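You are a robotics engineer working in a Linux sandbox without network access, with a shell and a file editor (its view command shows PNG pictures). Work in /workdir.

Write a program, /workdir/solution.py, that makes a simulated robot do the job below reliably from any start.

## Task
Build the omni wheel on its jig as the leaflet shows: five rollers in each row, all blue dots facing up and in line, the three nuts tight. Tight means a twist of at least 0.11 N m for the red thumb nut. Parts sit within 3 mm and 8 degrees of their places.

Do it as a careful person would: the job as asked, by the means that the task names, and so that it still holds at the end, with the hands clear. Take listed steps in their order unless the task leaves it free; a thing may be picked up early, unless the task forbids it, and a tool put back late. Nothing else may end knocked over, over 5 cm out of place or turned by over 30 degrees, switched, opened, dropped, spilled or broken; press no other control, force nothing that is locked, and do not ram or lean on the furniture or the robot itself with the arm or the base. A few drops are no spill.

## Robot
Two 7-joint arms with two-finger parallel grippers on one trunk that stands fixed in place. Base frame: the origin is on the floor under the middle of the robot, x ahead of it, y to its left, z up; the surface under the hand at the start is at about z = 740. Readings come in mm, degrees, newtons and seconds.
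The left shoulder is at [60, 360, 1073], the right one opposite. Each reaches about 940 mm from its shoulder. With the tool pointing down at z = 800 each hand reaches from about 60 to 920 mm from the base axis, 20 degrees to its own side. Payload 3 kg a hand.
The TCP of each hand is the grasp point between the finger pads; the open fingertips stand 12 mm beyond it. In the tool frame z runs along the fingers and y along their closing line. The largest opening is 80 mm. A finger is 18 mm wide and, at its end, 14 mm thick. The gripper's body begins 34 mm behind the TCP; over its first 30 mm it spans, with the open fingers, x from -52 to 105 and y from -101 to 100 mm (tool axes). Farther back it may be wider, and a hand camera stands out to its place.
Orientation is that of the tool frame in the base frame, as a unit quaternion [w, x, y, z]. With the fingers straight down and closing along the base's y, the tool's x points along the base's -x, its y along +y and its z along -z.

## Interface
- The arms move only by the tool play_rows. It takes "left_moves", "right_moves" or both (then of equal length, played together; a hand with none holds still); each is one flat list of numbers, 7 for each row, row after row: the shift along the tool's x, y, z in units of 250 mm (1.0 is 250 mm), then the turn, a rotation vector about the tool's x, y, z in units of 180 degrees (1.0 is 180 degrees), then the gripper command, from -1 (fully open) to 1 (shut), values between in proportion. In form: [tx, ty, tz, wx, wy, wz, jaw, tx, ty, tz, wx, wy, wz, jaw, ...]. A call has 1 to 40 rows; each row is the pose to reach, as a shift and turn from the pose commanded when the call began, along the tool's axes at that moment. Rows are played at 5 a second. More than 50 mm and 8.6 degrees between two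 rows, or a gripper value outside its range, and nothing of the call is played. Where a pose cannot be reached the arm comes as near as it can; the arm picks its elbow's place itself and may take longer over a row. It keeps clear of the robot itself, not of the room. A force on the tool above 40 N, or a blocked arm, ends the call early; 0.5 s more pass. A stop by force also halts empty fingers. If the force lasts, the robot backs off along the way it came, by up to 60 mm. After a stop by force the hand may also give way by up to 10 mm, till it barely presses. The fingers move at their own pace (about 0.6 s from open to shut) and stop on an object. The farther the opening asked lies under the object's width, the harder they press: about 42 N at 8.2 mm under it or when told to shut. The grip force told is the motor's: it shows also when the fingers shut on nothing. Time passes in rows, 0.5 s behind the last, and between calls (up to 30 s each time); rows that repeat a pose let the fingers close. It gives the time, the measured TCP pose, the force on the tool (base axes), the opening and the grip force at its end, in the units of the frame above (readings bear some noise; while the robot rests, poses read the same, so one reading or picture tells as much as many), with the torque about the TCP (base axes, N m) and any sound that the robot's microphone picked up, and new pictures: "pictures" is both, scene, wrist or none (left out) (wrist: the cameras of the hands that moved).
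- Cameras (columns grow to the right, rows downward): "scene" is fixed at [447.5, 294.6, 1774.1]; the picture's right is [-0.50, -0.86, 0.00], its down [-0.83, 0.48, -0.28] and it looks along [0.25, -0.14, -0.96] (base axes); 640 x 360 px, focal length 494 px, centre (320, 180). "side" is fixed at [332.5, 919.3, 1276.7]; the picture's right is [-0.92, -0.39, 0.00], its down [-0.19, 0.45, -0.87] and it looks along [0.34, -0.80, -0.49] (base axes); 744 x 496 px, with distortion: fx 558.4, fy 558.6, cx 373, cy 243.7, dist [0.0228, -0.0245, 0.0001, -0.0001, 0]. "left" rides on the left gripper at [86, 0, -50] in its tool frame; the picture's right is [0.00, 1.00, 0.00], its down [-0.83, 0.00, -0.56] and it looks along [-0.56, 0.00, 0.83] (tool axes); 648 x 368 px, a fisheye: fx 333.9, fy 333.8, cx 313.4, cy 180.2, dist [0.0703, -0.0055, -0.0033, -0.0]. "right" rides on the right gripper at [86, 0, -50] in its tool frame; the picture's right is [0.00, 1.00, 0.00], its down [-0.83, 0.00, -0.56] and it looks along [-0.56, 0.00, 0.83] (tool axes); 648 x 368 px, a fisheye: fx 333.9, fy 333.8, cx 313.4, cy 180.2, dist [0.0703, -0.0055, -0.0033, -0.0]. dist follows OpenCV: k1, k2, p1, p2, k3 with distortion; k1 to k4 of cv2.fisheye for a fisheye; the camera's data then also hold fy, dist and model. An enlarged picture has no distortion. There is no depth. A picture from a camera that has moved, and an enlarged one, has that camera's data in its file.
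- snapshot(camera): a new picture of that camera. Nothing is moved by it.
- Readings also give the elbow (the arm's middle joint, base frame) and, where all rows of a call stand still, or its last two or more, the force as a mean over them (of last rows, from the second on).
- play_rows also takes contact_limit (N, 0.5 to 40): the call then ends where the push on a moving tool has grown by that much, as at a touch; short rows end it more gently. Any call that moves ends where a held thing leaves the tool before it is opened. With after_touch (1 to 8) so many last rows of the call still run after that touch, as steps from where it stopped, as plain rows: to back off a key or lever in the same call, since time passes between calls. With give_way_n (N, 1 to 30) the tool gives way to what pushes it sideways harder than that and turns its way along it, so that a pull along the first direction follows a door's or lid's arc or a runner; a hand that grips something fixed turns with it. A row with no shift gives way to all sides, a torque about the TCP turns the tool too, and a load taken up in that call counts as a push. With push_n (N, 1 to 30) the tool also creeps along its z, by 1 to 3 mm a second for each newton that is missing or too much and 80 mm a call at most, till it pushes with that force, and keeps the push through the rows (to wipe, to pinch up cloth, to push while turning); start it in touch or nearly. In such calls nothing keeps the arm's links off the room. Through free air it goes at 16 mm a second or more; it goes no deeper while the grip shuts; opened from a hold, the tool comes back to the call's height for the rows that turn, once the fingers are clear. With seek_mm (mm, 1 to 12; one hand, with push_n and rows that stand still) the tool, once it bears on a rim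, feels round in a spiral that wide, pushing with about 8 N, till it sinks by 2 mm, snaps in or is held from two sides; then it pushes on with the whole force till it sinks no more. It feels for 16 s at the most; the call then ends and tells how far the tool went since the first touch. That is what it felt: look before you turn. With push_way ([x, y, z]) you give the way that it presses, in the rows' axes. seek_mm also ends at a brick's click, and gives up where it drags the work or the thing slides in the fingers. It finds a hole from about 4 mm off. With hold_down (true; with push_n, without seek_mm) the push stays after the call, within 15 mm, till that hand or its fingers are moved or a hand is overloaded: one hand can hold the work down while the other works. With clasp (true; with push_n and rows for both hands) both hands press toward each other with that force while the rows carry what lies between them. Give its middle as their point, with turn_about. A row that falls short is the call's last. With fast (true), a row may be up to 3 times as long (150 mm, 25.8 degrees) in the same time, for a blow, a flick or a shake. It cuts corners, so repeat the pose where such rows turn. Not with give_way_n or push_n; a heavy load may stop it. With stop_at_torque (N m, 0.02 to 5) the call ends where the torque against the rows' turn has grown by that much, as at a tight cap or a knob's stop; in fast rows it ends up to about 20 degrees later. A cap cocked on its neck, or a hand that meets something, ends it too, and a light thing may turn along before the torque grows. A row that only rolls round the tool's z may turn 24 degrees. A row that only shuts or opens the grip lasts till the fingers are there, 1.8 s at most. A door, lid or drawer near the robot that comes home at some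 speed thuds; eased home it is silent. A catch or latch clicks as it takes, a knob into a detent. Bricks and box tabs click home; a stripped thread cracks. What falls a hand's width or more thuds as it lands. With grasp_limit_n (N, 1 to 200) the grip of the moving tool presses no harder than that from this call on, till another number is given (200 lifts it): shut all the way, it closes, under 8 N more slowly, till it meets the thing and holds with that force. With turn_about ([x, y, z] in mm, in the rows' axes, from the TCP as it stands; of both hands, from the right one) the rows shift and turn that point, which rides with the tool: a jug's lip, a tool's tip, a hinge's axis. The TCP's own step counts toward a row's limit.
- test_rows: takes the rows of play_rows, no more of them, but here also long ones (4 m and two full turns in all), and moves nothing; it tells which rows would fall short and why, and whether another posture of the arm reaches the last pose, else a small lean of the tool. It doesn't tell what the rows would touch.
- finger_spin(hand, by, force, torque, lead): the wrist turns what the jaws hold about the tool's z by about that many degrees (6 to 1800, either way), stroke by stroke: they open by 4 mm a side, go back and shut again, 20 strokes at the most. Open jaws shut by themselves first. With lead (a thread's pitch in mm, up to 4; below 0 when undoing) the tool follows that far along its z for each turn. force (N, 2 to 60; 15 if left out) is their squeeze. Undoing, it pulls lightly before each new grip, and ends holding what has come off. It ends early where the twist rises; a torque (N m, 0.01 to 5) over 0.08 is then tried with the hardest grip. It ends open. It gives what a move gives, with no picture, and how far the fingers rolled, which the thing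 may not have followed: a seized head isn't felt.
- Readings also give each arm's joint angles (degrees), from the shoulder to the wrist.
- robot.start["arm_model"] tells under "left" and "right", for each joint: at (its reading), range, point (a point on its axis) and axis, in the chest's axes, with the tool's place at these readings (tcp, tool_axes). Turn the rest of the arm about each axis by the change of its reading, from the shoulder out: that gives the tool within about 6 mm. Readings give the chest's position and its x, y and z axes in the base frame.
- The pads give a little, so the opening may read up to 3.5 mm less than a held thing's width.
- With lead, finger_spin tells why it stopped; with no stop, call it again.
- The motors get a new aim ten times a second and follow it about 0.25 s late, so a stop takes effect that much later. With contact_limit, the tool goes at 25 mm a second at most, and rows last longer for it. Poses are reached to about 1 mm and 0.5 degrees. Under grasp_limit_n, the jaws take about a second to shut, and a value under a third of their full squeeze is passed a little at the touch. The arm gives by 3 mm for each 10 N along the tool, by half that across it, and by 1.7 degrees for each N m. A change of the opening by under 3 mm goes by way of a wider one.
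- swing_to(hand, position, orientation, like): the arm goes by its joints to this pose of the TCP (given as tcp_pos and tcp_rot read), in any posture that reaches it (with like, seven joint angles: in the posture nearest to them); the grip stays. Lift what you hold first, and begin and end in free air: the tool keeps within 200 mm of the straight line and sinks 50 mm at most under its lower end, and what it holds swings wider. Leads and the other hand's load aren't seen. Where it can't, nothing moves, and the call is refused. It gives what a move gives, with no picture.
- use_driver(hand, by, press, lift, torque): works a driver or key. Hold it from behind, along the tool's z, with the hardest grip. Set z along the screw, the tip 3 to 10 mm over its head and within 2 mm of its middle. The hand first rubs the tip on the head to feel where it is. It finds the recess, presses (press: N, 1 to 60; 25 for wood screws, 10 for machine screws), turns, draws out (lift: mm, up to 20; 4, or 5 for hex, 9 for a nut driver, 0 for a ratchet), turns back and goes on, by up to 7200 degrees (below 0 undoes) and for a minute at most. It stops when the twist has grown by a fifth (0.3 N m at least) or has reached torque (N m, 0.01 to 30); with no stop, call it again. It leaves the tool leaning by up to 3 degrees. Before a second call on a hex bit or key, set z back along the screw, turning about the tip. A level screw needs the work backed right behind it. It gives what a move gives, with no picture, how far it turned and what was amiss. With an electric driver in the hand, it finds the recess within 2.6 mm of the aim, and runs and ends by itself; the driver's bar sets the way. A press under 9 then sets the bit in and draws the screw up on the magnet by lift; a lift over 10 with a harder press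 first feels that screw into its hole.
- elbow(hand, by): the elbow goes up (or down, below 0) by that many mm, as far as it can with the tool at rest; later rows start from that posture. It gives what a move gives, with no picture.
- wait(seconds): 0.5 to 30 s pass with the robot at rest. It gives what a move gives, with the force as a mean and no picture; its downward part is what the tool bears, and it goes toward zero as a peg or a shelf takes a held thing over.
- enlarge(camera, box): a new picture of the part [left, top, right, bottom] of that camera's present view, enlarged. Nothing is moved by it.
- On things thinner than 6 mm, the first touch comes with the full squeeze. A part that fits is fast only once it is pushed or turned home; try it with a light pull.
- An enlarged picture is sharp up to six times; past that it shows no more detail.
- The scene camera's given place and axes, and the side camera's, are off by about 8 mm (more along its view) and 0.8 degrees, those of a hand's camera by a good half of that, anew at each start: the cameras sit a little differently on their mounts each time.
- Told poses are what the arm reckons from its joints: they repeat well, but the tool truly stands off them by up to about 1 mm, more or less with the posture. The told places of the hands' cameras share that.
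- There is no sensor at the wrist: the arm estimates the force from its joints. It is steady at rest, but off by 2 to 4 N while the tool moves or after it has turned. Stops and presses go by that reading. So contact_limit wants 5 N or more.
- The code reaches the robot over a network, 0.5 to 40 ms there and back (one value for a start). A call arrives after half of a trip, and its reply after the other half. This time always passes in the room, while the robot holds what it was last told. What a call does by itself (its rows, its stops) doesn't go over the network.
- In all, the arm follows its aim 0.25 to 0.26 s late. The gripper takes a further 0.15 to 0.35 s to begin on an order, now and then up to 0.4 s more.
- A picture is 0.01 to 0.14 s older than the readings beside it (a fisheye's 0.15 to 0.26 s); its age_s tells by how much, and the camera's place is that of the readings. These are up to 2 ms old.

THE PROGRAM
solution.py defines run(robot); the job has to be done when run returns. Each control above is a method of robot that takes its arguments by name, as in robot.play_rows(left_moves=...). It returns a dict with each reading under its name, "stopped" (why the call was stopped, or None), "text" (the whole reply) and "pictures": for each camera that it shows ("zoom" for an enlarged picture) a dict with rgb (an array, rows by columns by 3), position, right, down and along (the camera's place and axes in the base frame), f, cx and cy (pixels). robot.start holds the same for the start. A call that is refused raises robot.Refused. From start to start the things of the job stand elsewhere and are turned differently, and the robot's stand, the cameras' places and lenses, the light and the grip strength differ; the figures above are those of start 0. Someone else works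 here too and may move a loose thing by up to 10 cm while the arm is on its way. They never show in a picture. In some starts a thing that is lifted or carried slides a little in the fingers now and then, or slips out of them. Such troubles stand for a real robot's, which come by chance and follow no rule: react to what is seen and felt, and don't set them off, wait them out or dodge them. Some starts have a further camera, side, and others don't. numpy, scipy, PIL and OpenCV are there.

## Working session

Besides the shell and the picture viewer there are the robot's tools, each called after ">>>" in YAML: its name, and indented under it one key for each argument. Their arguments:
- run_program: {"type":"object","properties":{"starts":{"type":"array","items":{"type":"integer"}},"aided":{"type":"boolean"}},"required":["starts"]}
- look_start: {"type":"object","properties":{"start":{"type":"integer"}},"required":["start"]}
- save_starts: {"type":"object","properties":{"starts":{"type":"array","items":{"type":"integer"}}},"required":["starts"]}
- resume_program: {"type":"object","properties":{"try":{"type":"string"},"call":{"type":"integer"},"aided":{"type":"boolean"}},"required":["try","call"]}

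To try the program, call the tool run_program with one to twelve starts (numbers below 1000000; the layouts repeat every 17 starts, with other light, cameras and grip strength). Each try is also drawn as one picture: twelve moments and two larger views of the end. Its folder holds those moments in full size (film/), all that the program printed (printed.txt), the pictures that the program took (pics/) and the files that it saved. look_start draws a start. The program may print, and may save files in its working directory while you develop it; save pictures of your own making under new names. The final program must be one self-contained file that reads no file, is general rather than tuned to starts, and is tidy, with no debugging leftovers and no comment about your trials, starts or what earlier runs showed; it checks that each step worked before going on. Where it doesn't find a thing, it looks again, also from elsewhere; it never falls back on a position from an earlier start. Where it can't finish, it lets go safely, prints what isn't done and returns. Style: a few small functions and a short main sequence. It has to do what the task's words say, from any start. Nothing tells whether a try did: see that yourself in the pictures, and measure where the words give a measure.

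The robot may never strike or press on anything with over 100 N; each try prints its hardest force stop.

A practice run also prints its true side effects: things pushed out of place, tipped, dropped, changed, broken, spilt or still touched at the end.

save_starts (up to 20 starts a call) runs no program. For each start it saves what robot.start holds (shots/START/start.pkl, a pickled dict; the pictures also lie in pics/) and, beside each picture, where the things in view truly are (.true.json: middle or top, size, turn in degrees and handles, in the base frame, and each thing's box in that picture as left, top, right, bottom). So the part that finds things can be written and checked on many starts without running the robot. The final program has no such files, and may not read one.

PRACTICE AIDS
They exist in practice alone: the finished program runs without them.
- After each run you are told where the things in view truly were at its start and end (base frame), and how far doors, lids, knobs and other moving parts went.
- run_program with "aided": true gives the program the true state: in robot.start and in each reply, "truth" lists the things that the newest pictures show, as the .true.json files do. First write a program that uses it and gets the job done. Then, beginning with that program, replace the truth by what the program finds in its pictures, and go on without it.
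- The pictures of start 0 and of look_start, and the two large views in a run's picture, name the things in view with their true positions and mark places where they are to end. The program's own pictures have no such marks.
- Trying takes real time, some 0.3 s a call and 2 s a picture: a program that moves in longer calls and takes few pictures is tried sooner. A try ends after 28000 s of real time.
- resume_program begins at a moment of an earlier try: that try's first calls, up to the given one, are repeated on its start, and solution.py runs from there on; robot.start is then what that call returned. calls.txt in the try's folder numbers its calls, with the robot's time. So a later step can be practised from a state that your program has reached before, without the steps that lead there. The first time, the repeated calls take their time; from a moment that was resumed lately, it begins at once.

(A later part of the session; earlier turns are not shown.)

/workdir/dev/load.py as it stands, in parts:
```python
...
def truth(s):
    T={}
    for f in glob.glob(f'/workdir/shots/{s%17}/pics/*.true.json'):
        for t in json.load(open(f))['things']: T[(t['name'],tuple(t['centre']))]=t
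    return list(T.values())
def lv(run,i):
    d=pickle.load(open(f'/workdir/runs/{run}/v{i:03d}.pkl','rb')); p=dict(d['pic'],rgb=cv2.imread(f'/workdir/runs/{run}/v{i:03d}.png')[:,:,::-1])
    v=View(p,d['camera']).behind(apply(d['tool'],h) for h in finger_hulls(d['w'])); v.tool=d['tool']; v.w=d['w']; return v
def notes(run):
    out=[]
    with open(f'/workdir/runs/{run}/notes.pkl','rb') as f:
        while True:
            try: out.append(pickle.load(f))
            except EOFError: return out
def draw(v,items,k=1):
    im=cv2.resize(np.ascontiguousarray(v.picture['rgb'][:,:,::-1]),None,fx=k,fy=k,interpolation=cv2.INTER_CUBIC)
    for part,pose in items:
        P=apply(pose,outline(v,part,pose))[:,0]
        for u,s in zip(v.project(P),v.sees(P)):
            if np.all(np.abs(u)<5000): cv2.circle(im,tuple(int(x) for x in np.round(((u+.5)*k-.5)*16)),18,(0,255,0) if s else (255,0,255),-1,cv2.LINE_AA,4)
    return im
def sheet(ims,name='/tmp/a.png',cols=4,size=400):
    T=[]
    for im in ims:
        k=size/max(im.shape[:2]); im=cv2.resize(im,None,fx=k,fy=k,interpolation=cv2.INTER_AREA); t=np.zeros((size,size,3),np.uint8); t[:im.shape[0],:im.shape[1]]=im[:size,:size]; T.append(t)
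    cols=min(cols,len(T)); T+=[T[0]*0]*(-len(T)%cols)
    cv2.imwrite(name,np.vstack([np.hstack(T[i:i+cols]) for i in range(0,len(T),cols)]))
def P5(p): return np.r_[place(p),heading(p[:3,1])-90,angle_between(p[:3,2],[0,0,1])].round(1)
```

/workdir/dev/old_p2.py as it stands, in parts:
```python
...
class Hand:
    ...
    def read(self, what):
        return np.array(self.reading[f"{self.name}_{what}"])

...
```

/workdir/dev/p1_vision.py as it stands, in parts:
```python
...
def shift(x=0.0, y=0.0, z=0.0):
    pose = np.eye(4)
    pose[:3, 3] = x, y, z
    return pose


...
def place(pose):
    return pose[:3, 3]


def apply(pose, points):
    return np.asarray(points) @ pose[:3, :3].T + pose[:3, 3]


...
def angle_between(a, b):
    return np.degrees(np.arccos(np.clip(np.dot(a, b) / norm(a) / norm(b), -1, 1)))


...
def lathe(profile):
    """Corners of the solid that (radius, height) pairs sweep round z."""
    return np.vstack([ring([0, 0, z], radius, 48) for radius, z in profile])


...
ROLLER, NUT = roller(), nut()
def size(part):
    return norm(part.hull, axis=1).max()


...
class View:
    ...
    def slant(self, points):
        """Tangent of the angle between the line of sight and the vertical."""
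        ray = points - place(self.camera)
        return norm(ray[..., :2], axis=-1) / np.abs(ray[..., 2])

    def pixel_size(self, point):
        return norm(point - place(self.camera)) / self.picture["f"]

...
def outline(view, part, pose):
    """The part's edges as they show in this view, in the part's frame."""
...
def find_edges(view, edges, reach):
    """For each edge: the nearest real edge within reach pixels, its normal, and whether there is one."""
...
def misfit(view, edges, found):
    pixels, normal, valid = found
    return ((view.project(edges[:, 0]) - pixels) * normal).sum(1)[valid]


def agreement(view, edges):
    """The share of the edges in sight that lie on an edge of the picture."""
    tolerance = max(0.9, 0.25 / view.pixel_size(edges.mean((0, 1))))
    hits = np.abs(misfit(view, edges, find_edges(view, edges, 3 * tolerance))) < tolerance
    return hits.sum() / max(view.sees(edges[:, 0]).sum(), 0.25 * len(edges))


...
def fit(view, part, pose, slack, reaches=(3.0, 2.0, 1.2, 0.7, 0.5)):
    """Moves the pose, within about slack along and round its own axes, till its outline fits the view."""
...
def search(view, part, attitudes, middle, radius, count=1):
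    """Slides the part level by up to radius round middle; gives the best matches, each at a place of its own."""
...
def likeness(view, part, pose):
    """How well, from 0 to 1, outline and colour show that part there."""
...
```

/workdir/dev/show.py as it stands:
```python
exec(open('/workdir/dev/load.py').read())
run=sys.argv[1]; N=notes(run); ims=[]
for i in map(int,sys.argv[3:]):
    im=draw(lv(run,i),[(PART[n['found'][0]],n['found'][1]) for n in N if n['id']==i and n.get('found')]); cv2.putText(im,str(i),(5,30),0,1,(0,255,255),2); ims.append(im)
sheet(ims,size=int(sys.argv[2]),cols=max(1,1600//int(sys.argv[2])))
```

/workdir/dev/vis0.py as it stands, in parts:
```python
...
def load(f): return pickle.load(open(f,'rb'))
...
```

View /tmp/a.png

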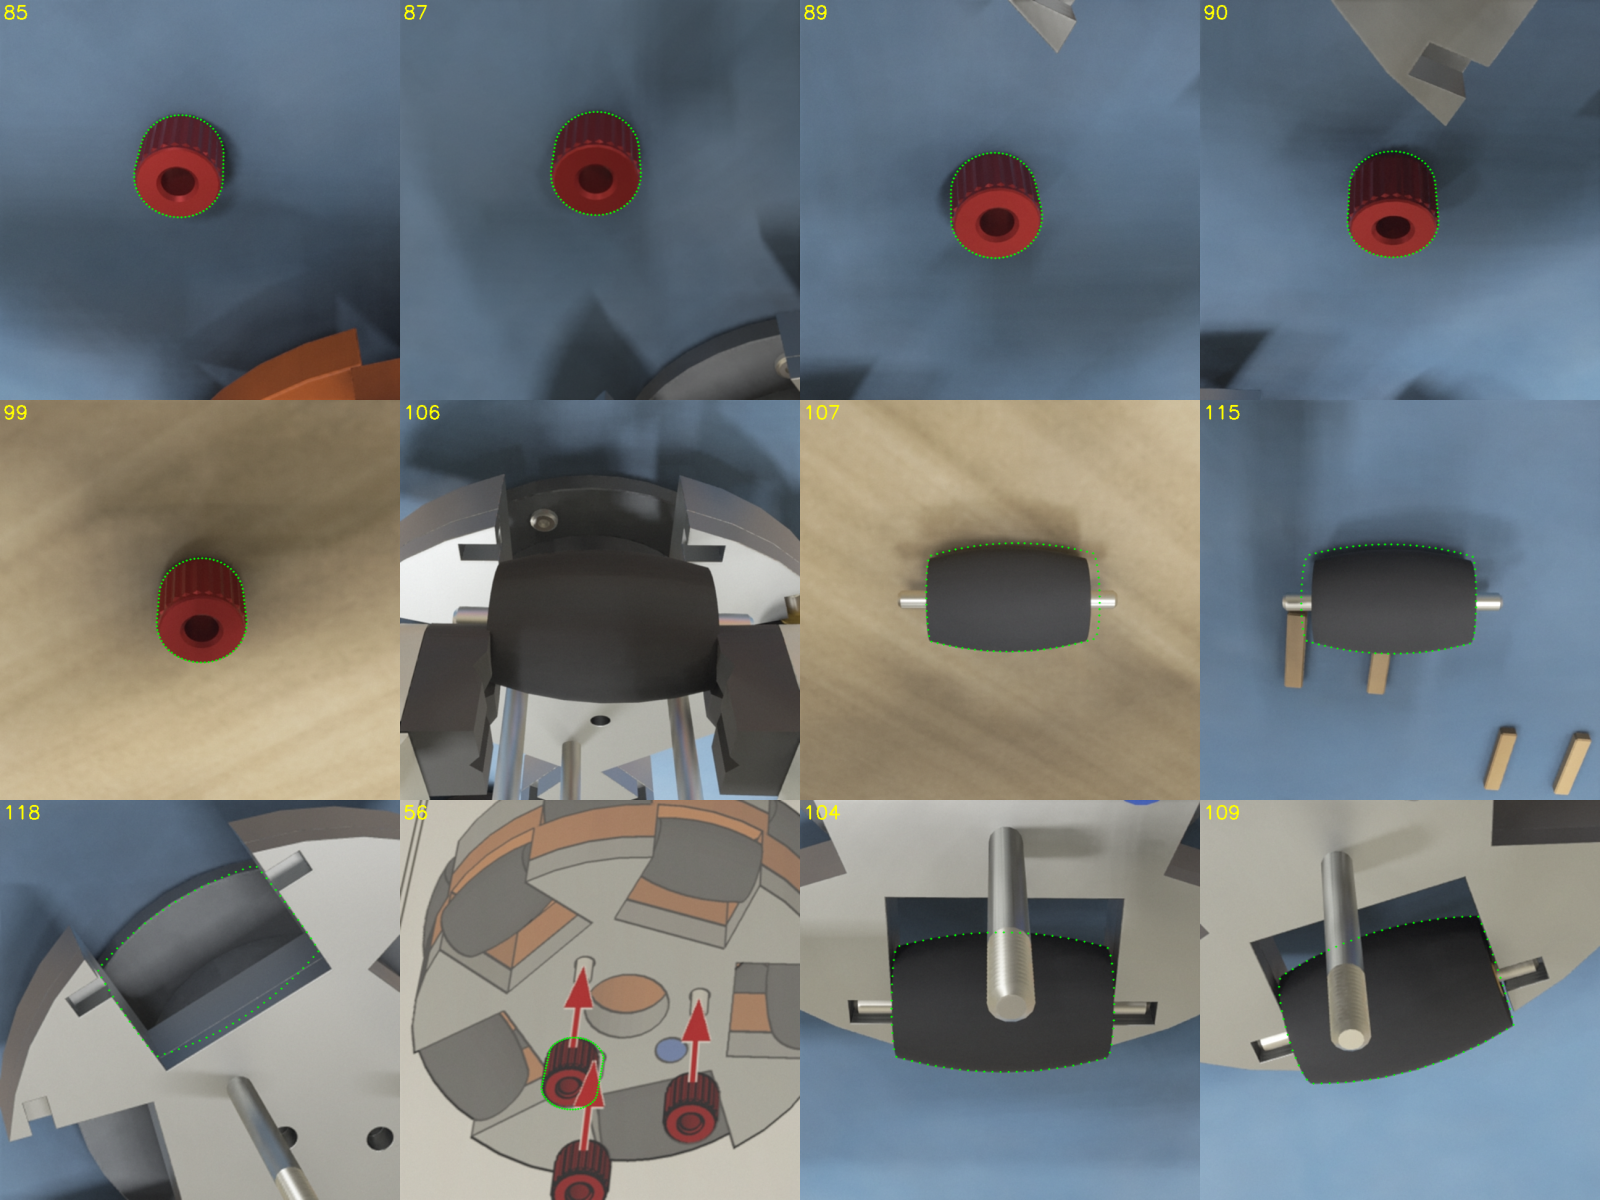

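```bash
cd /workdir/runs; for s in 3 5; do echo == $s; grep -E 'PICKED|play|Trying|SURVEY|STEP' 010_start$s/printed.txt | uniq | cut -c1-260 | head -42; done
```

```text
== 3
[89|225] SURVEY missing [0, 0, 0, 0] n 15
[89|225] STEP roller
[105|260] PICKED nut left grip 0 w 13.8 [647.5  65.5 794.6 -30.  172.2] J [21.6, 39.6, 5.0, 107.6, -6.4, 25.2, 1.0]
[131|304] PICKED nut right grip 13 w 13.6 [795.5 -56.8 794.5   0.  168.1] J [29.2, 61.7, -9.2, 66.9, 4.7, 41.1, 22.3]
[156|355] PICKED roller left grip 0 w 33.3 [730.3 -61.4 806.4  81.  170. ] J [27.3, 65.0, 5.9, 56.3, 4.7, 55.5, 108.2]
[181|400] PICKED roller left grip 0 w 33.0 [ 584.9 -108.4  807.2  -12.   179.6] J [27.9, 49.0, 17.2, 87.0, -18.3, 47.1, 40.1]
[204|438] PICKED roller left grip 0 w 33.0 [521.2  35.2 799.2   0.8 179.7] J [18.1, 30.7, 16.2, 122.5, -17.9, 29.2, 48.6]
Trying again: the roller is no longer there.
[224|491] SURVEY missing [0, 0, 0, 0] n 12
[238|525] PICKED roller right grip 0 w 33.3 [ 604.9 -184.1  807.2   15.1  175.9] J [51.9, 35.3, -33.8, 119.6, 40.8, 36.4, -26.4]
Trying again: the roller doesn't sit in the fingers as it should.
[254|584] SURVEY missing [0, 0, 0, 0] n 14
Trying again: there is no room to grip the roller.
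[264|612] SURVEY missing [0, 0, 0, 0] n 14
[275|630] PICKED roller right grip 0 w 33.3 [513.4 107.4 799.2  72.1 179.9] J [67.2, 42.8, -22.8, 102.5, 24.4, 39.3, -41.4]
[299|688] PICKED roller right grip 0 w 33.0 [498.7  24.  799.2  42.9 179.9] J [71.9, 36.2, -29.8, 117.9, 31.3, 33.8, -22.6]
Trying again: a roller has left its seat.
[321|737] SURVEY missing [0, 0, 0, 0] n 12
Trying again: the roller is no longer there.
[331|748] SURVEY missing [0, 0, 0, 0] n 11
[342|764] PICKED roller left grip 0 w 33.0 [477.2 -81.3 799.2 -24.1 179.8] J [17.0, 39.6, 29.9, 111.9, -32.5, 37.2, 44.0]
Trying again: the wheel isn't where it was.
[357|799] SURVEY missing [0, 0, 0, 0] n 11
[369|809] PICKED roller left grip 0 w 33.0 [494.3   0.4 799.2 -39.3 179.8] J [5.5, 35.1, 32.6, 121.3, -34.9, 33.0, 24.4]
Trying again: the wheel isn't where it was.
[388|848] SURVEY missing [0, 0, 0, 0] n 12
[399|860] PICKED roller left grip 0 w 33.0 [684.8  -0.6 824.3  36.1 179.9] J [15.1, 50.4, 19.3, 82.2, -19.2, 50.7, 76.5]
[404|870]   play left False miss [-2.03 -2.42 -8.6   0.19 -0.42  0.03] F [2.5, -3.2, 14.7] w 33.0 []
[406|875]   play left False miss [-1.68 -1.62 -7.27  0.66 -0.61  0.1 ] F [2.9, -6.0, 23.6] w 33.0 []
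[408|880]   play left False miss [-1.45 -1.09 -6.81  0.31 -0.31 -0.35] F [4.3, -7.8, 32.6] w 33.0 []
[410|886]   play left False miss [ -2.56   0.22 -21.86  -0.23  -0.42   0.29] F [-0.5, 0.5, 4.2] w 33.0 ['stopped in row 3 (left hand): the force on the tool passed its limit at 41 N (the readings are from after the stop); the commanded']
Trying again: the wheel isn't where it was.
[424|920] SURVEY missing [0, 0, 0, 0] n 12
[436|933] PICKED roller left grip 0 w 33.3 [496.1  -0.9 799.2 -39.7 179.9] J [9.3, 34.1, 28.9, 121.4, -31.3, 31.7, 21.7]
Trying again: a roller has left its seat.
[458|988] SURVEY missing [0, 0, 0, 0] n 11
Trying again: the roller is no longer there.
[473|1006] SURVEY missing [0, 0, 0, 0] n 11
[484|1016] PICKED roller right grip 0 w 33.0 [ 496.1 -101.7  799.2  -45.6  179.9] J [70.8, 29.4, -35.7, 133.1, 38.1, 27.7, 49.4]
Trying again: the wheel isn't where it was.
[498|1047] SURVEY missing [0, 0, 0, 0] n 11
[501|1056] STEP middle plate
== 5
[89|283] SURVEY missing [0, 0, 0, 0] n 15
[89|283] STEP roller
[112|303] PICKED roller left grip 0 w 33.2 [771.6 -12.8 804.3 -29.7 160. ] J [20.4, 58.5, 9.4, 75.1, -12.9, 27.2, 4.6]
Trying again: the roller doesn't sit in the fingers as it should.
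[128|356] SURVEY missing [0, 0, 0, 0] n 15
Trying again: the fingers missed the roller.
[150|413] SURVEY missing [0, 0, 0, 0] n 15
Trying again: the roller is no longer there.
[168|477] SURVEY missing [0, 0, 0, 0] n 16
Trying again: the roller doesn't lie still.
[210|556] SURVEY missing [0, 0, 0, 0] n 16
Trying again: the roller doesn't lie still.
[253|634] SURVEY missing [0, 0, 0, 0] n 16
Trying again: the roller doesn't lie still.
[296|705] SURVEY missing [0, 0, 0, 0] n 16
Trying again: the roller doesn't lie still.
[340|755] SURVEY missing [0, 0, 0, 0] n 16
Trying again: the roller doesn't lie still.
[383|805] SURVEY missing [0, 0, 0, 0] n 16
Trying again: the roller doesn't lie still.
[425|839]   play left False miss [20.27 13.25  9.97 -2.39 -1.5  17.42] F [1.0, 1.6, 0.2] w 80.0 ['left hand out of reach, approached as far as the arm can: row 11 (row 11: joint 1 at its end (1 is at the shoulder); short by 6.0 ']
Trying again: the left hand didn't arrive: out of reach.
[426|839]   play left False miss [20.35 12.66  6.75 -2.39 -1.62 17.01] F [1.3, -1.3, -1.7] w 80.0 ['left hand out of reach, approached as far as the arm can: row 2 (row 2: joint 1 at its end (1 is at the shoulder); short by 9.0 mm']
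Trying again: the left hand didn't arrive: out of reach.
[427|840]   play left False miss [20.74 12.5   5.8  -2.5  -1.59 17.01] F [1.7, -2.0, 0.3] w 80.0 ['left hand out of reach, approached as far as the arm can: row 2 (row 2: joint 1 at its end (1 is at the shoulder); short by 8.0 mm']
Trying again: the left hand didn't arrive: out of reach.
[428|840]   play left False miss [20.49 13.57  4.75 -2.35 -1.62 16.5 ] F [2.1, -2.3, 0.7] w 80.0 ['left hand out of reach, approached as far as the arm can: row 2 (row 2: joint 1 at its end (1 is at the shoulder); short by 8.0 mm']
Trying again: the left hand didn't arrive: out of reach.
[429|841]   play left False miss [20.54 13.4   3.65 -2.32 -1.62 16.04] F [3.1, -0.7, 1.0] w 80.0 ['left hand out of reach, approached as far as the arm can: row 2 (row 2: joint 1 at its end (1 is at the shoulder); short by 8.0 mm']
Trying again: the left hand didn't arrive: out of reach.
[430|842]   play left False miss [20.45 13.45  3.64 -2.28 -1.63 15.53] F [2.9, -1.2, 1.4] w 80.0 ['left hand out of reach, approached as far as the arm can: row 2 (row 2: joint 1 at its end (1 is at the shoulder); short by 8.0 mm']
Trying again: the left hand didn't arrive: out of reach.
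[431|842]   play left False miss [20.22 13.83  3.61 -2.25 -1.64 15.12] F [4.0, -1.6, 2.3] w 80.0 ['left hand out of reach, approached as far as the arm can: row 2 (row 2: joint 1 at its end (1 is at the shoulder); short by 8.0 mm']
Trying again: the left hand didn't arrive: out of reach.
[432|843]   play left False miss [20.27 13.92  3.61 -2.25 -1.64 15.12] F [3.8, -1.5, 1.8] w 80.0 ['left hand out of reach, approached as far as the arm can: row 2 (row 2: joint 1 at its end (1 is at the shoulder); short by 8.0 mm']
Trying again: the left hand didn't arrive: out of reach.
[432|844]   play left False miss [20.08 15.15  2.88 -2.1  -1.67 14.51] F [3.5, -2.8, 0.6] w 80.0 ['left hand out of reach, approached as far as the arm can: row 2 (row 2: joint 1 at its end (1 is at the shoulder); short by 8.0 mm']
Trying again: the left hand didn't arrive: out of reach.
[433|844]   play left False miss [20.03 15.07  2.87 -2.1  -1.67 14.51] F [3.6, -2.7, 0.3] w 80.0 ['left hand out of reach, approached as far as the arm can: row 2 (row 2: joint 1 at its end (1 is at the shoulder); short by 13.0 m']
Trying again: the left hand didn't arrive: out of reach.
[434|845]   play left False miss [20.03 15.07  2.87 -2.1  -1.67 14.51] F [3.6, -2.7, 0.5] w 80.0 ['left hand out of reach, approached as far as the arm can: row 2 (row 2: joint 1 at its end (1 is at the shoulder); short by 13.0 m']
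Trying again: the left hand didn't arrive: out of reach.
```

```bash
cd /workdir/runs; head -5 010_start5/calls.txt | cut -c1-250; grep -v -- '-> None' 010_start5/printed.txt | grep -v 'SEAT . None' | awk -F'[][|]' '$2>=120 && $2<=260' | cut -c1-150; grep -E 'PICKED|play|Trying|STEP' 010_start3/printed.txt | uniq | cut -c1-200 | sed -n '33,50p'; cd ../dev; python3 -c "
exec(open('load.py').read())
for t in truth(5): print(t['name'],t['centre'],t.get('size'),t.get('turn'))"
```

```text
1 2.6 s play_rows
2 4.5 s play_rows
3 7.7 s play_rows
4 7.7 s snapshot
5 8.3 s enlarge
[126|339]    rec v99 roller [446.  50. 752.] -> roller [ 451.2   42.3  750.7 -217.2    0.3] 0.95
[126|339] PUT [445.5  50.  822.8 -38.8 180. ]
[128|344]   wheel v100 [674.81 -20.06 778.47   0.09]
[128|356] SURVEY missing [0, 0, 0, 0] n 15
[128|356] PICK roller [624.4  87.2 759.4  67.    1. ]
[139|368]    rec v107 roller [624.  87. 759.] -> roller [620.9  81.2 766.4  65.7   2. ] 0.76
[150|392]   wheel v108 [674.62 -19.73 778.64   0.11]
[150|402]    rec v115 roller [619.  66. 783.] -> roller [620.8  60.  788.8  72.    9.6] 0.62
[150|413] SURVEY missing [0, 0, 0, 0] n 15
[150|413] PICK roller [620.8  60.  788.8  72.    9.6]
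[162|421]   wheel v124 [674.65 -19.88 778.7    0.14]
[168|456]    rec v142 roller [624.  86. 755.] -> roller [623.4  86.7 760.1  65.6   0.8] 0.95
[168|461]    rec v144 roller [643.  -1. 755.] -> roller [ 648.7    2.   758.5 -216.2    4.4] 0.64
[168|477] SURVEY missing [0, 0, 0, 0] n 16
[168|478] PICK roller [623.6  86.8 759.4  65.6   0.8]
[178|485]    rec v153 roller [624.  87. 759.] -> roller [620.7  81.1 766.   65.1   2.3] 0.76
[188|503]    rec v154 roller [621.  81. 766.] -> roller [627.5  92.8 768.5  62.8   5.2] 0.72
[197|524]    rec v155 roller [627.  93. 768.] -> roller [622.2  82.7 765.5  65.3   1.6] 0.79
[206|538]    rec v156 roller [622.  83. 765.] -> roller [627.4  92.7 768.2  63.    5. ] 0.72
[210|546]   wheel v157 [674.88 -19.69 778.36   0.09]
[210|556] SURVEY missing [0, 0, 0, 0] n 16
[210|556] PICK roller [627.4  92.7 768.2  63.    5. ]
[220|566]    rec v164 roller [627.  93. 768.] -> roller [622.3  82.8 764.6  65.1   1.8] 0.79
[231|581]    rec v165 roller [622.  83. 765.] -> roller [627.6  93.1 768.5  63.1   4.6] 0.71
[240|598]    rec v166 roller [628.  93. 769.] -> roller [622.3  82.7 765.1  65.4   1.6] 0.8
[249|616]    rec v167 roller [622.  83. 765.] -> roller [627.7  93.  768.7  63.3   4.4] 0.71
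[253|623]   wheel v168 [674.75 -20.03 778.58   0.09]
[253|634] SURVEY missing [0, 0, 0, 0] n 16
[253|634] PICK roller [627.7  93.  768.7  63.3   4.4]
[553|1132] PICKED roller left grip 0 w 33.0 [495.3  -0.7 799.2  39.9 179.9] J [11.9, 33.3, 26.4, 121.6, -28.3, 31.4, 99.3]
[579|1178] PICKED roller left grip 0 w 33.0 [660.3 348.8 807.2  80.7 179.8] J [-15.1, 33.7, 16.1, 115.5, -16.5, 32.7, 92.9]
[610|1233] PICKED roller left grip 0 w 33.0 [456.1 164.  798.4   1.4 170. ] J [1.0, 19.1, 17.4, 146.9, -59.0, 10.1, 76.3]
Trying again: no roller is within reach.
[679|1376] PICKED roller left grip 0 w 33.3 [710.1 334.6 807.2   9.5 175.7] J [-15.8, 41.7, 20.6, 101.7, -26.7, 42.5, 29.9]
[700|1416]   play left False miss [-0.47 -0.65 -0.79 -0.23  0.15 -0.3 ] F [0.2, -0.9, 0.6] w 33.1 ["stopped in row 7 (left hand): the force on the tool changed by as much as was asked; the commanded p
[708|1431]   play left False miss [-0.63  0.01 -3.7  -0.43 -0.04 -0.09] F [-0.5, 0.9, 1.5] w 33.1 ["stopped in row 7 (left hand): the force on the tool changed by as much as was asked; the commanded p
Trying again: the roller doesn't go in.
Trying again: the fingers missed the roller.
[748|1481]   play right False miss [-0.96  3.62  1.69  0.17  0.17 -0.34] F [-2.1, 2.2, -1.1] w 43.8 []
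Trying again: the right hand didn't arrive: out of reach.
[778|1506] PICKED roller left grip 0 w 33.0 [496.2   1.7 799.2 -85.8 179.3] J [8.8, 33.8, 29.1, 121.7, -31.8, 31.7, -24.5]
Trying again: no roller is within reach.
[1248|2430]   play left False miss [-1.78 17.41 -0.39 -0.02  0.15  0.11] F [-0.6, 0.6, -1.1] w 79.8 ['left hand out of reach, approached as far as the arm can: row 6 (row 6: joint 1 at its end (1 is a
Trying again: the left hand didn't arrive: out of reach.
Trying again: no roller is within reach.
[1268|2473]   play left False miss [-1.21 13.41 -0.5  -0.05  0.04 -0.36] F [-1.0, 0.3, -1.2] w 79.8 ['left hand out of reach, approached as far as the arm can: row 6 (row 6: joint 1 at its end (1 is a
Trying again: the left hand didn't arrive: out of reach.
orange middle plate [747.0, 170.0, 774.0] [121.0, 121.0, 24.0] None
silver side plate [748.0, -210.0, 767.0] [121.0, 118.0, 9.0] None
black roller [640.0, 242.0, 759.0] [48.0, 22.0, 22.0] None
black roller [511.0, 126.0, 759.0] [48.0, 22.0, 22.0] None
black roller [582.0, 222.0, 759.0] [48.0, 22.0, 22.0] None
black roller [642.0, 393.0, 751.0] [48.0, 22.0, 22.0] None
black roller [473.0, 155.0, 751.0] [48.0, 22.0, 22.0] None
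black roller [624.0, 87.0, 759.0] [48.0, 22.0, 22.0] None
black roller [464.0, -60.0, 751.0] [48.0, 22.0, 22.0] None
black roller [458.0, -128.0, 751.0] [48.0, 22.0, 22.0] None
black roller [786.0, -21.0, 759.0] [48.0, 22.0, 22.0] None
black roller [572.0, -371.0, 755.0] [48.0, 22.0, 22.0] None
red thumb nut [715.0, 338.0, 745.0] [14.0, 14.0, 11.0] None
red thumb nut [431.0, 236.0, 745.0] [14.0, 14.0, 11.0] None
red thumb nut [523.0, -263.0, 753.0] [14.0, 14.0, 11.0] None
silver wheel hub [674.0, -20.0, 791.0] [121.0, 118.0, 54.0] None
```

```bash
cd /workdir/dev; cat > /tmp/t.py <<'E'
exec(open('/workdir/dev/load.py').read())
ims=[]
for run,i in (('010_start0',115),('010_start0',107),('010_start5',153),('010_start0',143)):
    n=[n for n in notes(run) if n['id']==i][0]; v=lv(run,i)
    p0=search(v,ROLLER,ROLLER.rests[0],n['near'],n['radius'])[0]
    p=fit(v,ROLLER,p0,ROLLER.slack,np.geomspace(1+size(ROLLER)/12,.5,5))
    print(n['near'],P5(p0),P5(p),likeness(v,ROLLER,p),v.pixel_size(n['near']),v.rgb.shape)
    ims+=[draw(v,[(ROLLER,p0)]),draw(v,[(ROLLER,p)])]
sheet(ims)
E
python3 /tmp/t.py
```

```text
[591.71  22.61 759.37] [590.6  25.7 759.4  90.    0. ] [ 589.9   29.   764.6 -262.3    2.8] 0.7875 0.1371212838841724 (648, 648, 3)
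[356.5   -0.   751.98] [361.1   1.2 752.   40.    0. ] [360.8   1.8 752.4  35.2   4.2] 0.725 0.13775973004303374 (648, 648, 3)
[623.56  86.77 759.37] [623.2  85.2 759.4  70.    0. ] [620.7  81.1 766.   65.1   2.3] 0.7625 0.13560452952556068 (648, 648, 3)
[463.11 -33.26 751.38] [462.3 -34.4 751.4  80.    0. ] [462.1 -29.9 756.9  84.2   2.6] 0.7625 0.1374503816395388 (648, 648, 3)
```

View /tmp/a.png

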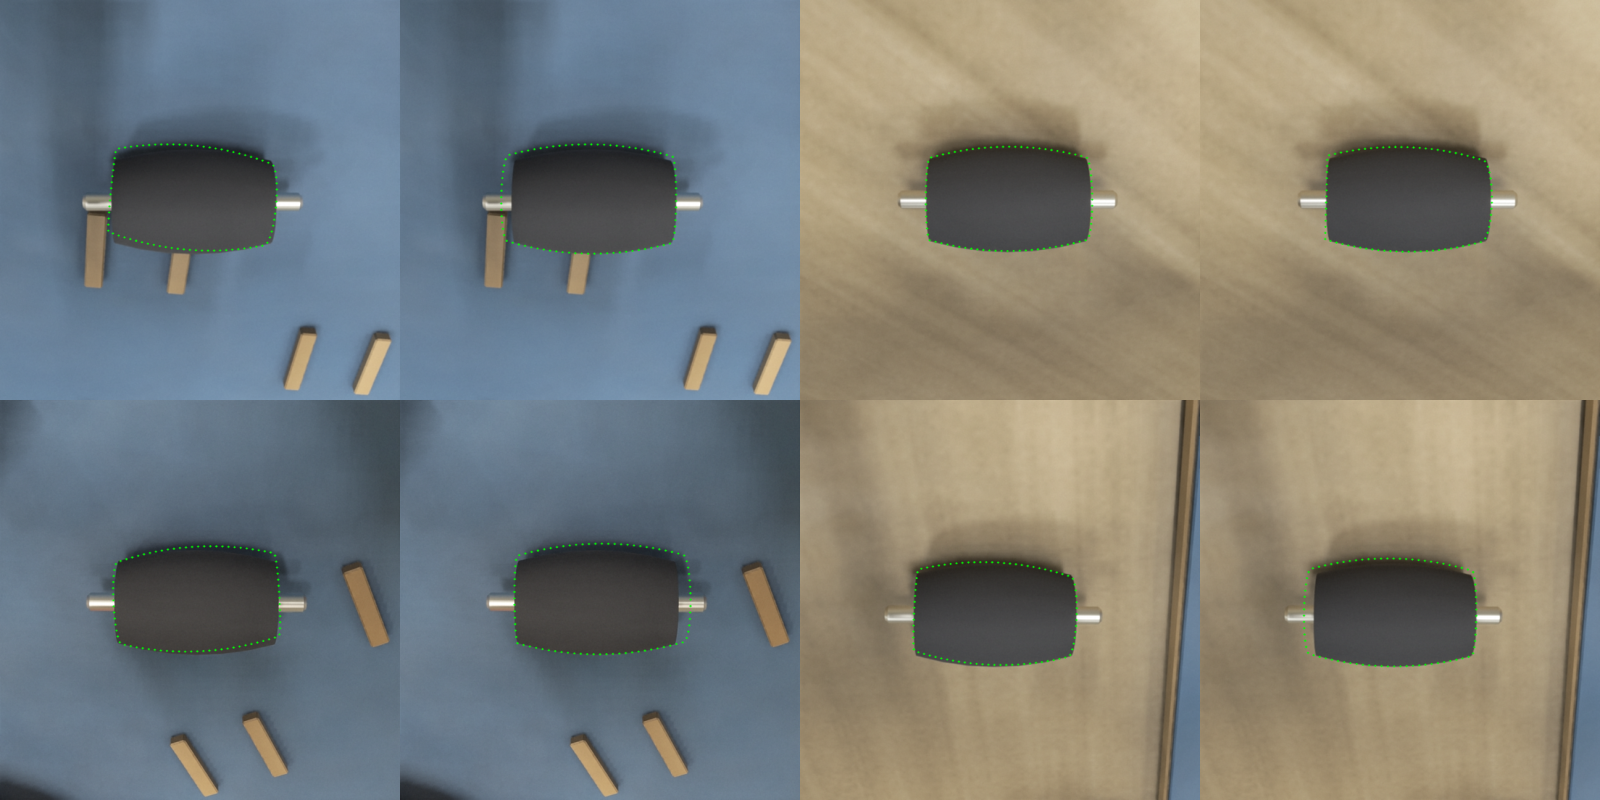

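```bash
nproc; free -g | head -2; cd /workdir/dev; cat > /tmp/t.py <<'E'
exec(open('/workdir/dev/load.py').read())
# nut shape from upright close views
V=[]
for run in ('010_start0','010_start3','010_start11','010_start5'):
    for n in notes(run):
        if n['found'] and n['found'][0]=='nut':
            v=lv(run,n['id']); p=n['found'][1]
            d=norm(place(v.camera)-place(p))
            if d<160 and p[2,2]>.9: V.append((run,n['id'],v,p)); print(run,n['id'],P5(p),round(d),round(float(np.degrees(np.arctan(v.slant(place(p)))))))
import copy
def model(q):
    R,H,c1,c2=q
    P=copy.copy(NUT); P.hull=lathe([(R-c1,-H),(R,-H+c2),(R,H-c2),(R-c1,H)]); return P
for q in [(7.3,5.6,.75,.75),(7.3,6,.75,.75),(7.4,6,.75,.75),(7.5,6,.75,.75),(7.4,6,.5,.5),(7.5,6,.5,.5),(7.4,6.2,.75,.75),(7.5,6.25,.75,.75),(7.4,5.75,.3,.3)]:
    P=model(q); out=[]
    for run,i,v,p in V:
        f=fit(v,P,p,[8,8,8,8,8,.01],(1,.7,.5,.4,.3)); e=apply(f,outline(v,P,f)); m=misfit(v,e,find_edges(v,e,4))
        floor=748 if p[2,3]>751 else 740
        out.append((apply(f,P.hull)[:,2].min()-floor,f[2,3]-floor-q[1],angle_between(f[:3,2],[0,0,1]),np.median(np.abs(m))))
    print(q,np.mean(out,0),np.std(out,0))
E
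python3 /tmp/t.py
```

```text
2
               total        used        free      shared  buff/cache   available
Mem:               3           0           2           0           0           3
010_start0 85 [702.4 229.7 755.6   0.3   8.8] 136 34
010_start0 86 [457.2 176.  747.7  -0.1   6.7] 134 27
010_start0 87 [700.6  37.6 754.9   0.2   9. ] 142 33
010_start0 88 [700.6  38.6 754.    0.    3.8] 142 47
010_start0 89 [699.8  39.2 755.2  -0.3   8.8] 133 36
010_start0 90 [698.9  39.5 755.2  -0.3   8. ] 133 46
010_start0 98 [699.1  39.5 755.1  -0.3   7.9] 133 46
010_start0 99 [397.9 125.4 746.9  -0.4   9.7] 134 38
010_start3 70 [652.2  62.8 754.5  -0.2   7.8] 146 42
010_start3 71 [475.3 198.4 746.8  -0.2   8.6] 144 37
010_start3 72 [804.3 -58.6 754.6   0.    1.6] 149 52
010_start3 73 [804.3 -56.8 754.    0.    1.9] 149 48
010_start3 74 [ 505.9 -174.2  746.6   -0.2    7.5] 147 48
010_start11 76 [700.4  84.9 749.3  -0.    1.1] 147 3
(7.3, 5.6, 0.75, 0.75) [0.72 1.61 8.41 0.35] [0.79 0.82 2.82 0.14]
(7.3, 6, 0.75, 0.75) [-0.79  0.25 10.22  0.48] [1.34 1.65 4.8  0.14]
(7.4, 6, 0.75, 0.75) [-2.07 -1.15  8.71  0.42] [1.34 1.63 4.55 0.12]
(7.5, 6, 0.75, 0.75) [-3.07 -2.2   8.04  0.41] [1.29 1.33 3.92 0.1 ]
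(7.4, 6, 0.5, 0.5) [-2.61 -1.36 11.98  0.53] [1.59 1.89 6.34 0.17]
(7.5, 6, 0.5, 0.5) [-3.71 -2.37 12.6   0.57] [1.53 1.65 6.06 0.19]
(7.4, 6.2, 0.75, 0.75) [-2.76 -1.7  10.33  0.5 ] [1.72 2.03 5.31 0.16]
(7.5, 6.25, 0.75, 0.75) [-3.91 -2.61 12.8   0.56] [1.55 1.62 5.66 0.19]
(7.4, 5.75, 0.3, 0.3) [-2.38 -1.26 10.03  0.49] [1.67 2.04 5.7  0.16]
```

```bash
cd /workdir/dev; cat > /tmp/t.py <<'E'
exec(open('/workdir/dev/load.py').read())
V=[]
for run in ('010_start0','010_start3'):
    for n in notes(run):
        if n['found'] and n['found'][0]=='nut':
            v=lv(run,n['id']); p=n['found'][1]
            if norm(place(v.camera)-place(p))<160 and p[2,2]>.9: V.append((run,n['id'],v,p))
import copy
def model(q):
    R,H,c1,c2=q
    P=copy.copy(NUT); P.hull=lathe([(R-c1,-H),(R,-H+c2),(R,H-c2),(R-c1,H)]); return P
for q in [(7.3,5.6,.75,.75),(7.4,5.6,.75,.75),(7.4,5.5,.75,.75),(7.4,5.5,1,1),(7.4,5.6,1,1),(7.5,5.5,1,1),(7.4,5.5,.5,.5),(7.35,5.5,.6,.6)]:
    P=model(q); out=[]
    for run,i,v,p in V:
        f=fit(v,P,shift(*place(p)),[8,8,8,.01,.01,.01],(1,.7,.5,.4,.3)); e=apply(f,outline(v,P,f)); m=misfit(v,e,find_edges(v,e,4))
        floor=748 if p[2,3]>751 else 740
        out.append((f[2,3]-floor-q[1],np.median(np.abs(m)),agreement(v,e)))
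    print(q,np.mean(out,0),np.std(out,0))
E
python3 /tmp/t.py; python3 show.py 010_start11 400 76; grep -n -E 'nut' ../runs/010_start11/printed.txt | grep -v None | head
```

```text
(7.3, 5.6, 0.75, 0.75) [0.78 0.53 0.91] [0.9  0.09 0.05]
(7.4, 5.6, 0.75, 0.75) [-0.29  0.51  0.91] [0.88 0.12 0.05]
(7.4, 5.5, 0.75, 0.75) [0.14 0.47 0.92] [0.71 0.16 0.03]
(7.4, 5.5, 1, 1) [1.33 0.7  0.89] [0.57 0.16 0.05]
(7.4, 5.6, 1, 1) [0.77 0.57 0.91] [0.59 0.08 0.04]
(7.5, 5.5, 1, 1) [0.1  0.71 0.86] [0.8  0.16 0.07]
(7.4, 5.5, 0.5, 0.5) [-0.88  0.51  0.88] [1.12 0.12 0.05]
(7.35, 5.5, 0.6, 0.6) [0.21 0.52 0.9 ] [1.02 0.09 0.05]
22:[53|79]    rec v22 nut [471. 234. 755.] -> nut [471.8 233.7 750.1  -0.    1.5] 0.9
33:[58|108]    rec v34 nut [701.  84. 755.] -> nut [700.   87.4 755.7  -0.    6.7] 0.89
36:[58|115]    rec v37 nut [794.  87. 755.] -> nut [ 791.8   90.5  756.8 -248.7   84.1] 0.91
73:[90|237] PICK nut [700.1  86.1 754.3  -0.    6.7]
74:[101|258]    rec v76 nut [700.  86. 754.] -> nut [700.4  84.9 749.3  -0.    1.1] 0.96
75:Trying again: there is no room to grip the nut.
213:Stopped: too many tries have failed. Not done: lower rollers, middle plate, upper rollers, side plate, nuts.
```

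View /tmp/a.png

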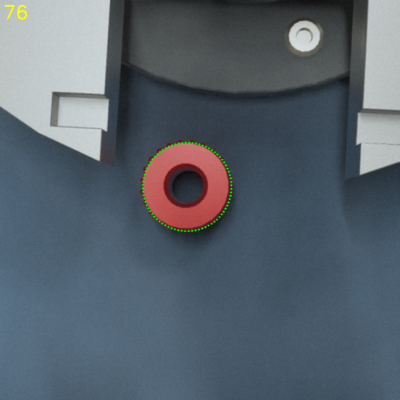

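```bash
cd /workdir/dev; cat t_why.py t_plan.py; grep -E '\[ ?84[0-9]\.' ../runs/010_start3/printed.txt | grep -v None | head -3; python3 t_why.py 3 844 20 | head -30; ls ../shots/3/pics
```

```text
import sys
X,Y=map(float,sys.argv[2:4]); sys.argv=sys.argv[:2]
exec(open('/workdir/dev/t_plan.py').read().split('    out=[]; rows=0')[0])
th=min(b.loose,key=lambda t:norm(t.pose[:2,3]-[X,Y])); L=[]
for hand,grip,twin in product(hands,th.part.grips,th.part.twins):
    tool=th.pose@twin@grip.pose
    if tool[2,2]>-.7: continue
    st,bend=hand.posture(tool)
    if st>716 or not -100<hand.side*hand.twist(tool)<190: continue
    loc=gripper_points(grip.width+11); P=apply(tool,loc); g=b.room(P,th); f=b.over_floor(P)
    L.append((min(g,f),hand,grip,tool,st,bend,g,f,loc,P))
for m,hand,grip,tool,st,bend,g,f,loc,P in sorted(L,key=lambda l:-l[0])[:8]:
    i=np.argmin([b.room(p[None],th) for p in P]); j=np.argmin([b.over_floor(p[None]) for p in P])
    print(hand.name,th.part.grips.index(grip),P5(tool),'tw %.0f st %.0f bend %.0f/%.0f gap %.1f floor %.1f'%(hand.twist(tool),st,bend,hand.posture(tool@shift(z=-55))[1],g,f),loc[i],loc[j])
exec(open('/workdir/dev/load.py').read())
# dry run of the planner on the true layouts
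for s in map(int,sys.argv[1:]) if sys.argv[1:] else range(17):
    t0=time.time()
    robot=types.SimpleNamespace(start=pickle.load(open(f'/workdir/shots/{s}/start.pkl','rb')))
    hands=[Hand(robot,'right'),Hand(robot,'left')]; steps=wheel_steps(); T=truth(s)
    for h in hands: h.aim=h.home
    c=[t for t in T if 'hub' in t['name']][0]['centre']
    b=Bench(hands,shift(c[0]+1,c[1],778.6),sum(steps.values(),[]))
    for t in T:
        c=t['centre']
        if 'roller' in t['name']: b.loose.append(Thing(ROLLER,shift(*c)@turn(z=t['yaw']-90)))
        if 'nut' in t['name']: b.loose.append(Thing(NUT,shift(*c)@(shift(z=.6) if t['tilt']==0 else shift(z=.3)@turn(z=t['yaw']+90)@turn(y=90))))
        if 'middle' in t['name']: b.loose.append(Thing(MIDDLE,shift(*c[:2],785.5)))
        if 'side' in t['name']: b.loose.append(Thing(SIDE,shift(c[0]-1,c[1],771)))
    out=[]; rows=0
    def take(th,seats):
        global rows
        hand,grip,tool=way_to_pick(b,th,seats); r=b.risk(tool,grip.width+11,th); lean=angle_between(tool[:3,2],[0,0,-1])
        rows+=len(route(b,hand,tool@shift(z=-55),48))
        b.loose.remove(th); hand.grip=grip; hand.load=Thing(th.part,inv(grip.pose)); hand.aim=tool@shift(z=-32)
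        if th.part in PLATES: b.posts.append((place(th.pose),31,-th.part.thickness))
        tag=hand.name[0].upper()+th.part.name[0]+(f'g{th.part.grips.index(grip)}' if grip.drawback else '')+(f'/{lean:.0f}' if lean>1 else '')+(f'!{r:.0f}' if r>3 else '')
        way=cheapest(ways_to_fit(b,hand,grip,seats),lambda seat,twin:turning(hand,b.hub@seat.pose@twin@grip.pose))
        if way is None:
            g,=way_to_put_down(b,hand); p=g@inv(grip.pose); tag+=f'({th.pose[0,3]:.0f},{th.pose[1,3]:.0f})>({p[0,3]:.0f},{p[1,3]:.0f})'
            if th.part is NUT: p=shift(*p[:2,3],745.6)
            b.loose.append(Thing(th.part,p)); g=shift(z=40)@g
        else: g=shift(z=way[0].hover)@b.hub@way[0].pose@way[1]@grip.pose
        R=route(b,hand,g,28); rows+=len(R)
        if max(hand.posture(p)[0] for p in R)>714: tag+='[far]'
        if min(hand.side*hand.twist(p) for p in R)<-112: tag+='[twist]'
        if way: way[0].filled=True
        hand.aim=g; hand.load=None; out.append(tag)
    for th in [t for t in b.loose if t.part is NUT and apart(t.pose,b.hub)<122]:
        if way_to_pick(b,th,[]): take(th,[])
        else: out.append('NOWAY-nut')
    for name,seats in steps.items():
        for _ in range(12):
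            op=[x for x in seats if not x.filled]
            if not op: break
            ths=sorted((t for t in b.loose if t.part is op[0].part),key=lambda t:apart(t.pose,b.hub@shift(60)))
            th=next((t for t in ths if way_to_pick(b,t,op)),None)
            if th is None: out.append('STUCK'+str([P5(t.pose) for t in ths])); break
            take(th,op)
    print(s,' '.join(out),'rows',rows,'%.0fs'%(time.time()-t0))
[261|593]    rec v108 roller [836.  22. 766.] -> roller [ 842.9   22.7  759.  -238.6    0.6] 0.9
[630|1294]    rec v251 roller [845.  24. 755.] -> roller [ 841.5   23.1  760.8 -239.4    1.3] 0.94
[799|1552]    rec v317 roller [843.  23. 755.] -> roller [ 843.    22.9  759.3 -238.7    0.3] 0.94
left 0 [ 839.9   26.8  772.7 -239.   150. ] tw 144 st 702 bend 32/28 gap 2.4 floor 9.5 [-22.  96. -33.] [-9.5 22.  12. ]
left 0 [839.9  26.8 772.7 -59.  150. ] tw -36 st 702 bend 32/28 gap 2.4 floor 9.5 [ 22. -96. -33.] [ 9.5 22.  12. ]
right 1 [840.4  17.8 766.4  31.  150. ] tw 5 st 709 bend 25/18 gap 1.6 floor 3.2 [108.  18. -66.] [ 9.5  16.25 12.  ]
left 3 [840.8  19.7 766.9  31.  157.7] tw 55 st 715 bend 42/37 gap 1.7 floor -0.7 [ 22.  64. -33.] [ 9.5  30.25 12.  ]
left 2 [840.2  19.3 766.6  31.  153.2] tw 55 st 710 bend 37/32 gap -1.2 floor -1.3 [108.  18. -66.] [ 9.5  30.25 12.  ]
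right 1 [841.   16.7 766.2  31.  148.5] tw 5 st 711 bend 28/21 gap -0.4 floor -1.9 [108. -18. -66.] [  9.5  -30.25  12.  ]
right 13 [ 841.    16.7  766.2 -149.   148.5] tw -175 st 711 bend 28/21 gap 0.4 floor -1.9 [-55. -18. -43.] [-9.5  30.25 12.  ]
right 15 [ 839.3   17.2  765.5 -149.   140. ] tw -175 st 697 bend 8/1 gap -2.0 floor 2.2 [-22. -88. -33.] [-9.5  16.25 12.  ]
000_left.json
000_left.png
000_left.true.json
000_right.json
000_right.png
000_right.true.json
000_scene.json
000_scene.png
000_scene.true.json
000_side.json
000_side.png
000_side.true.json
```

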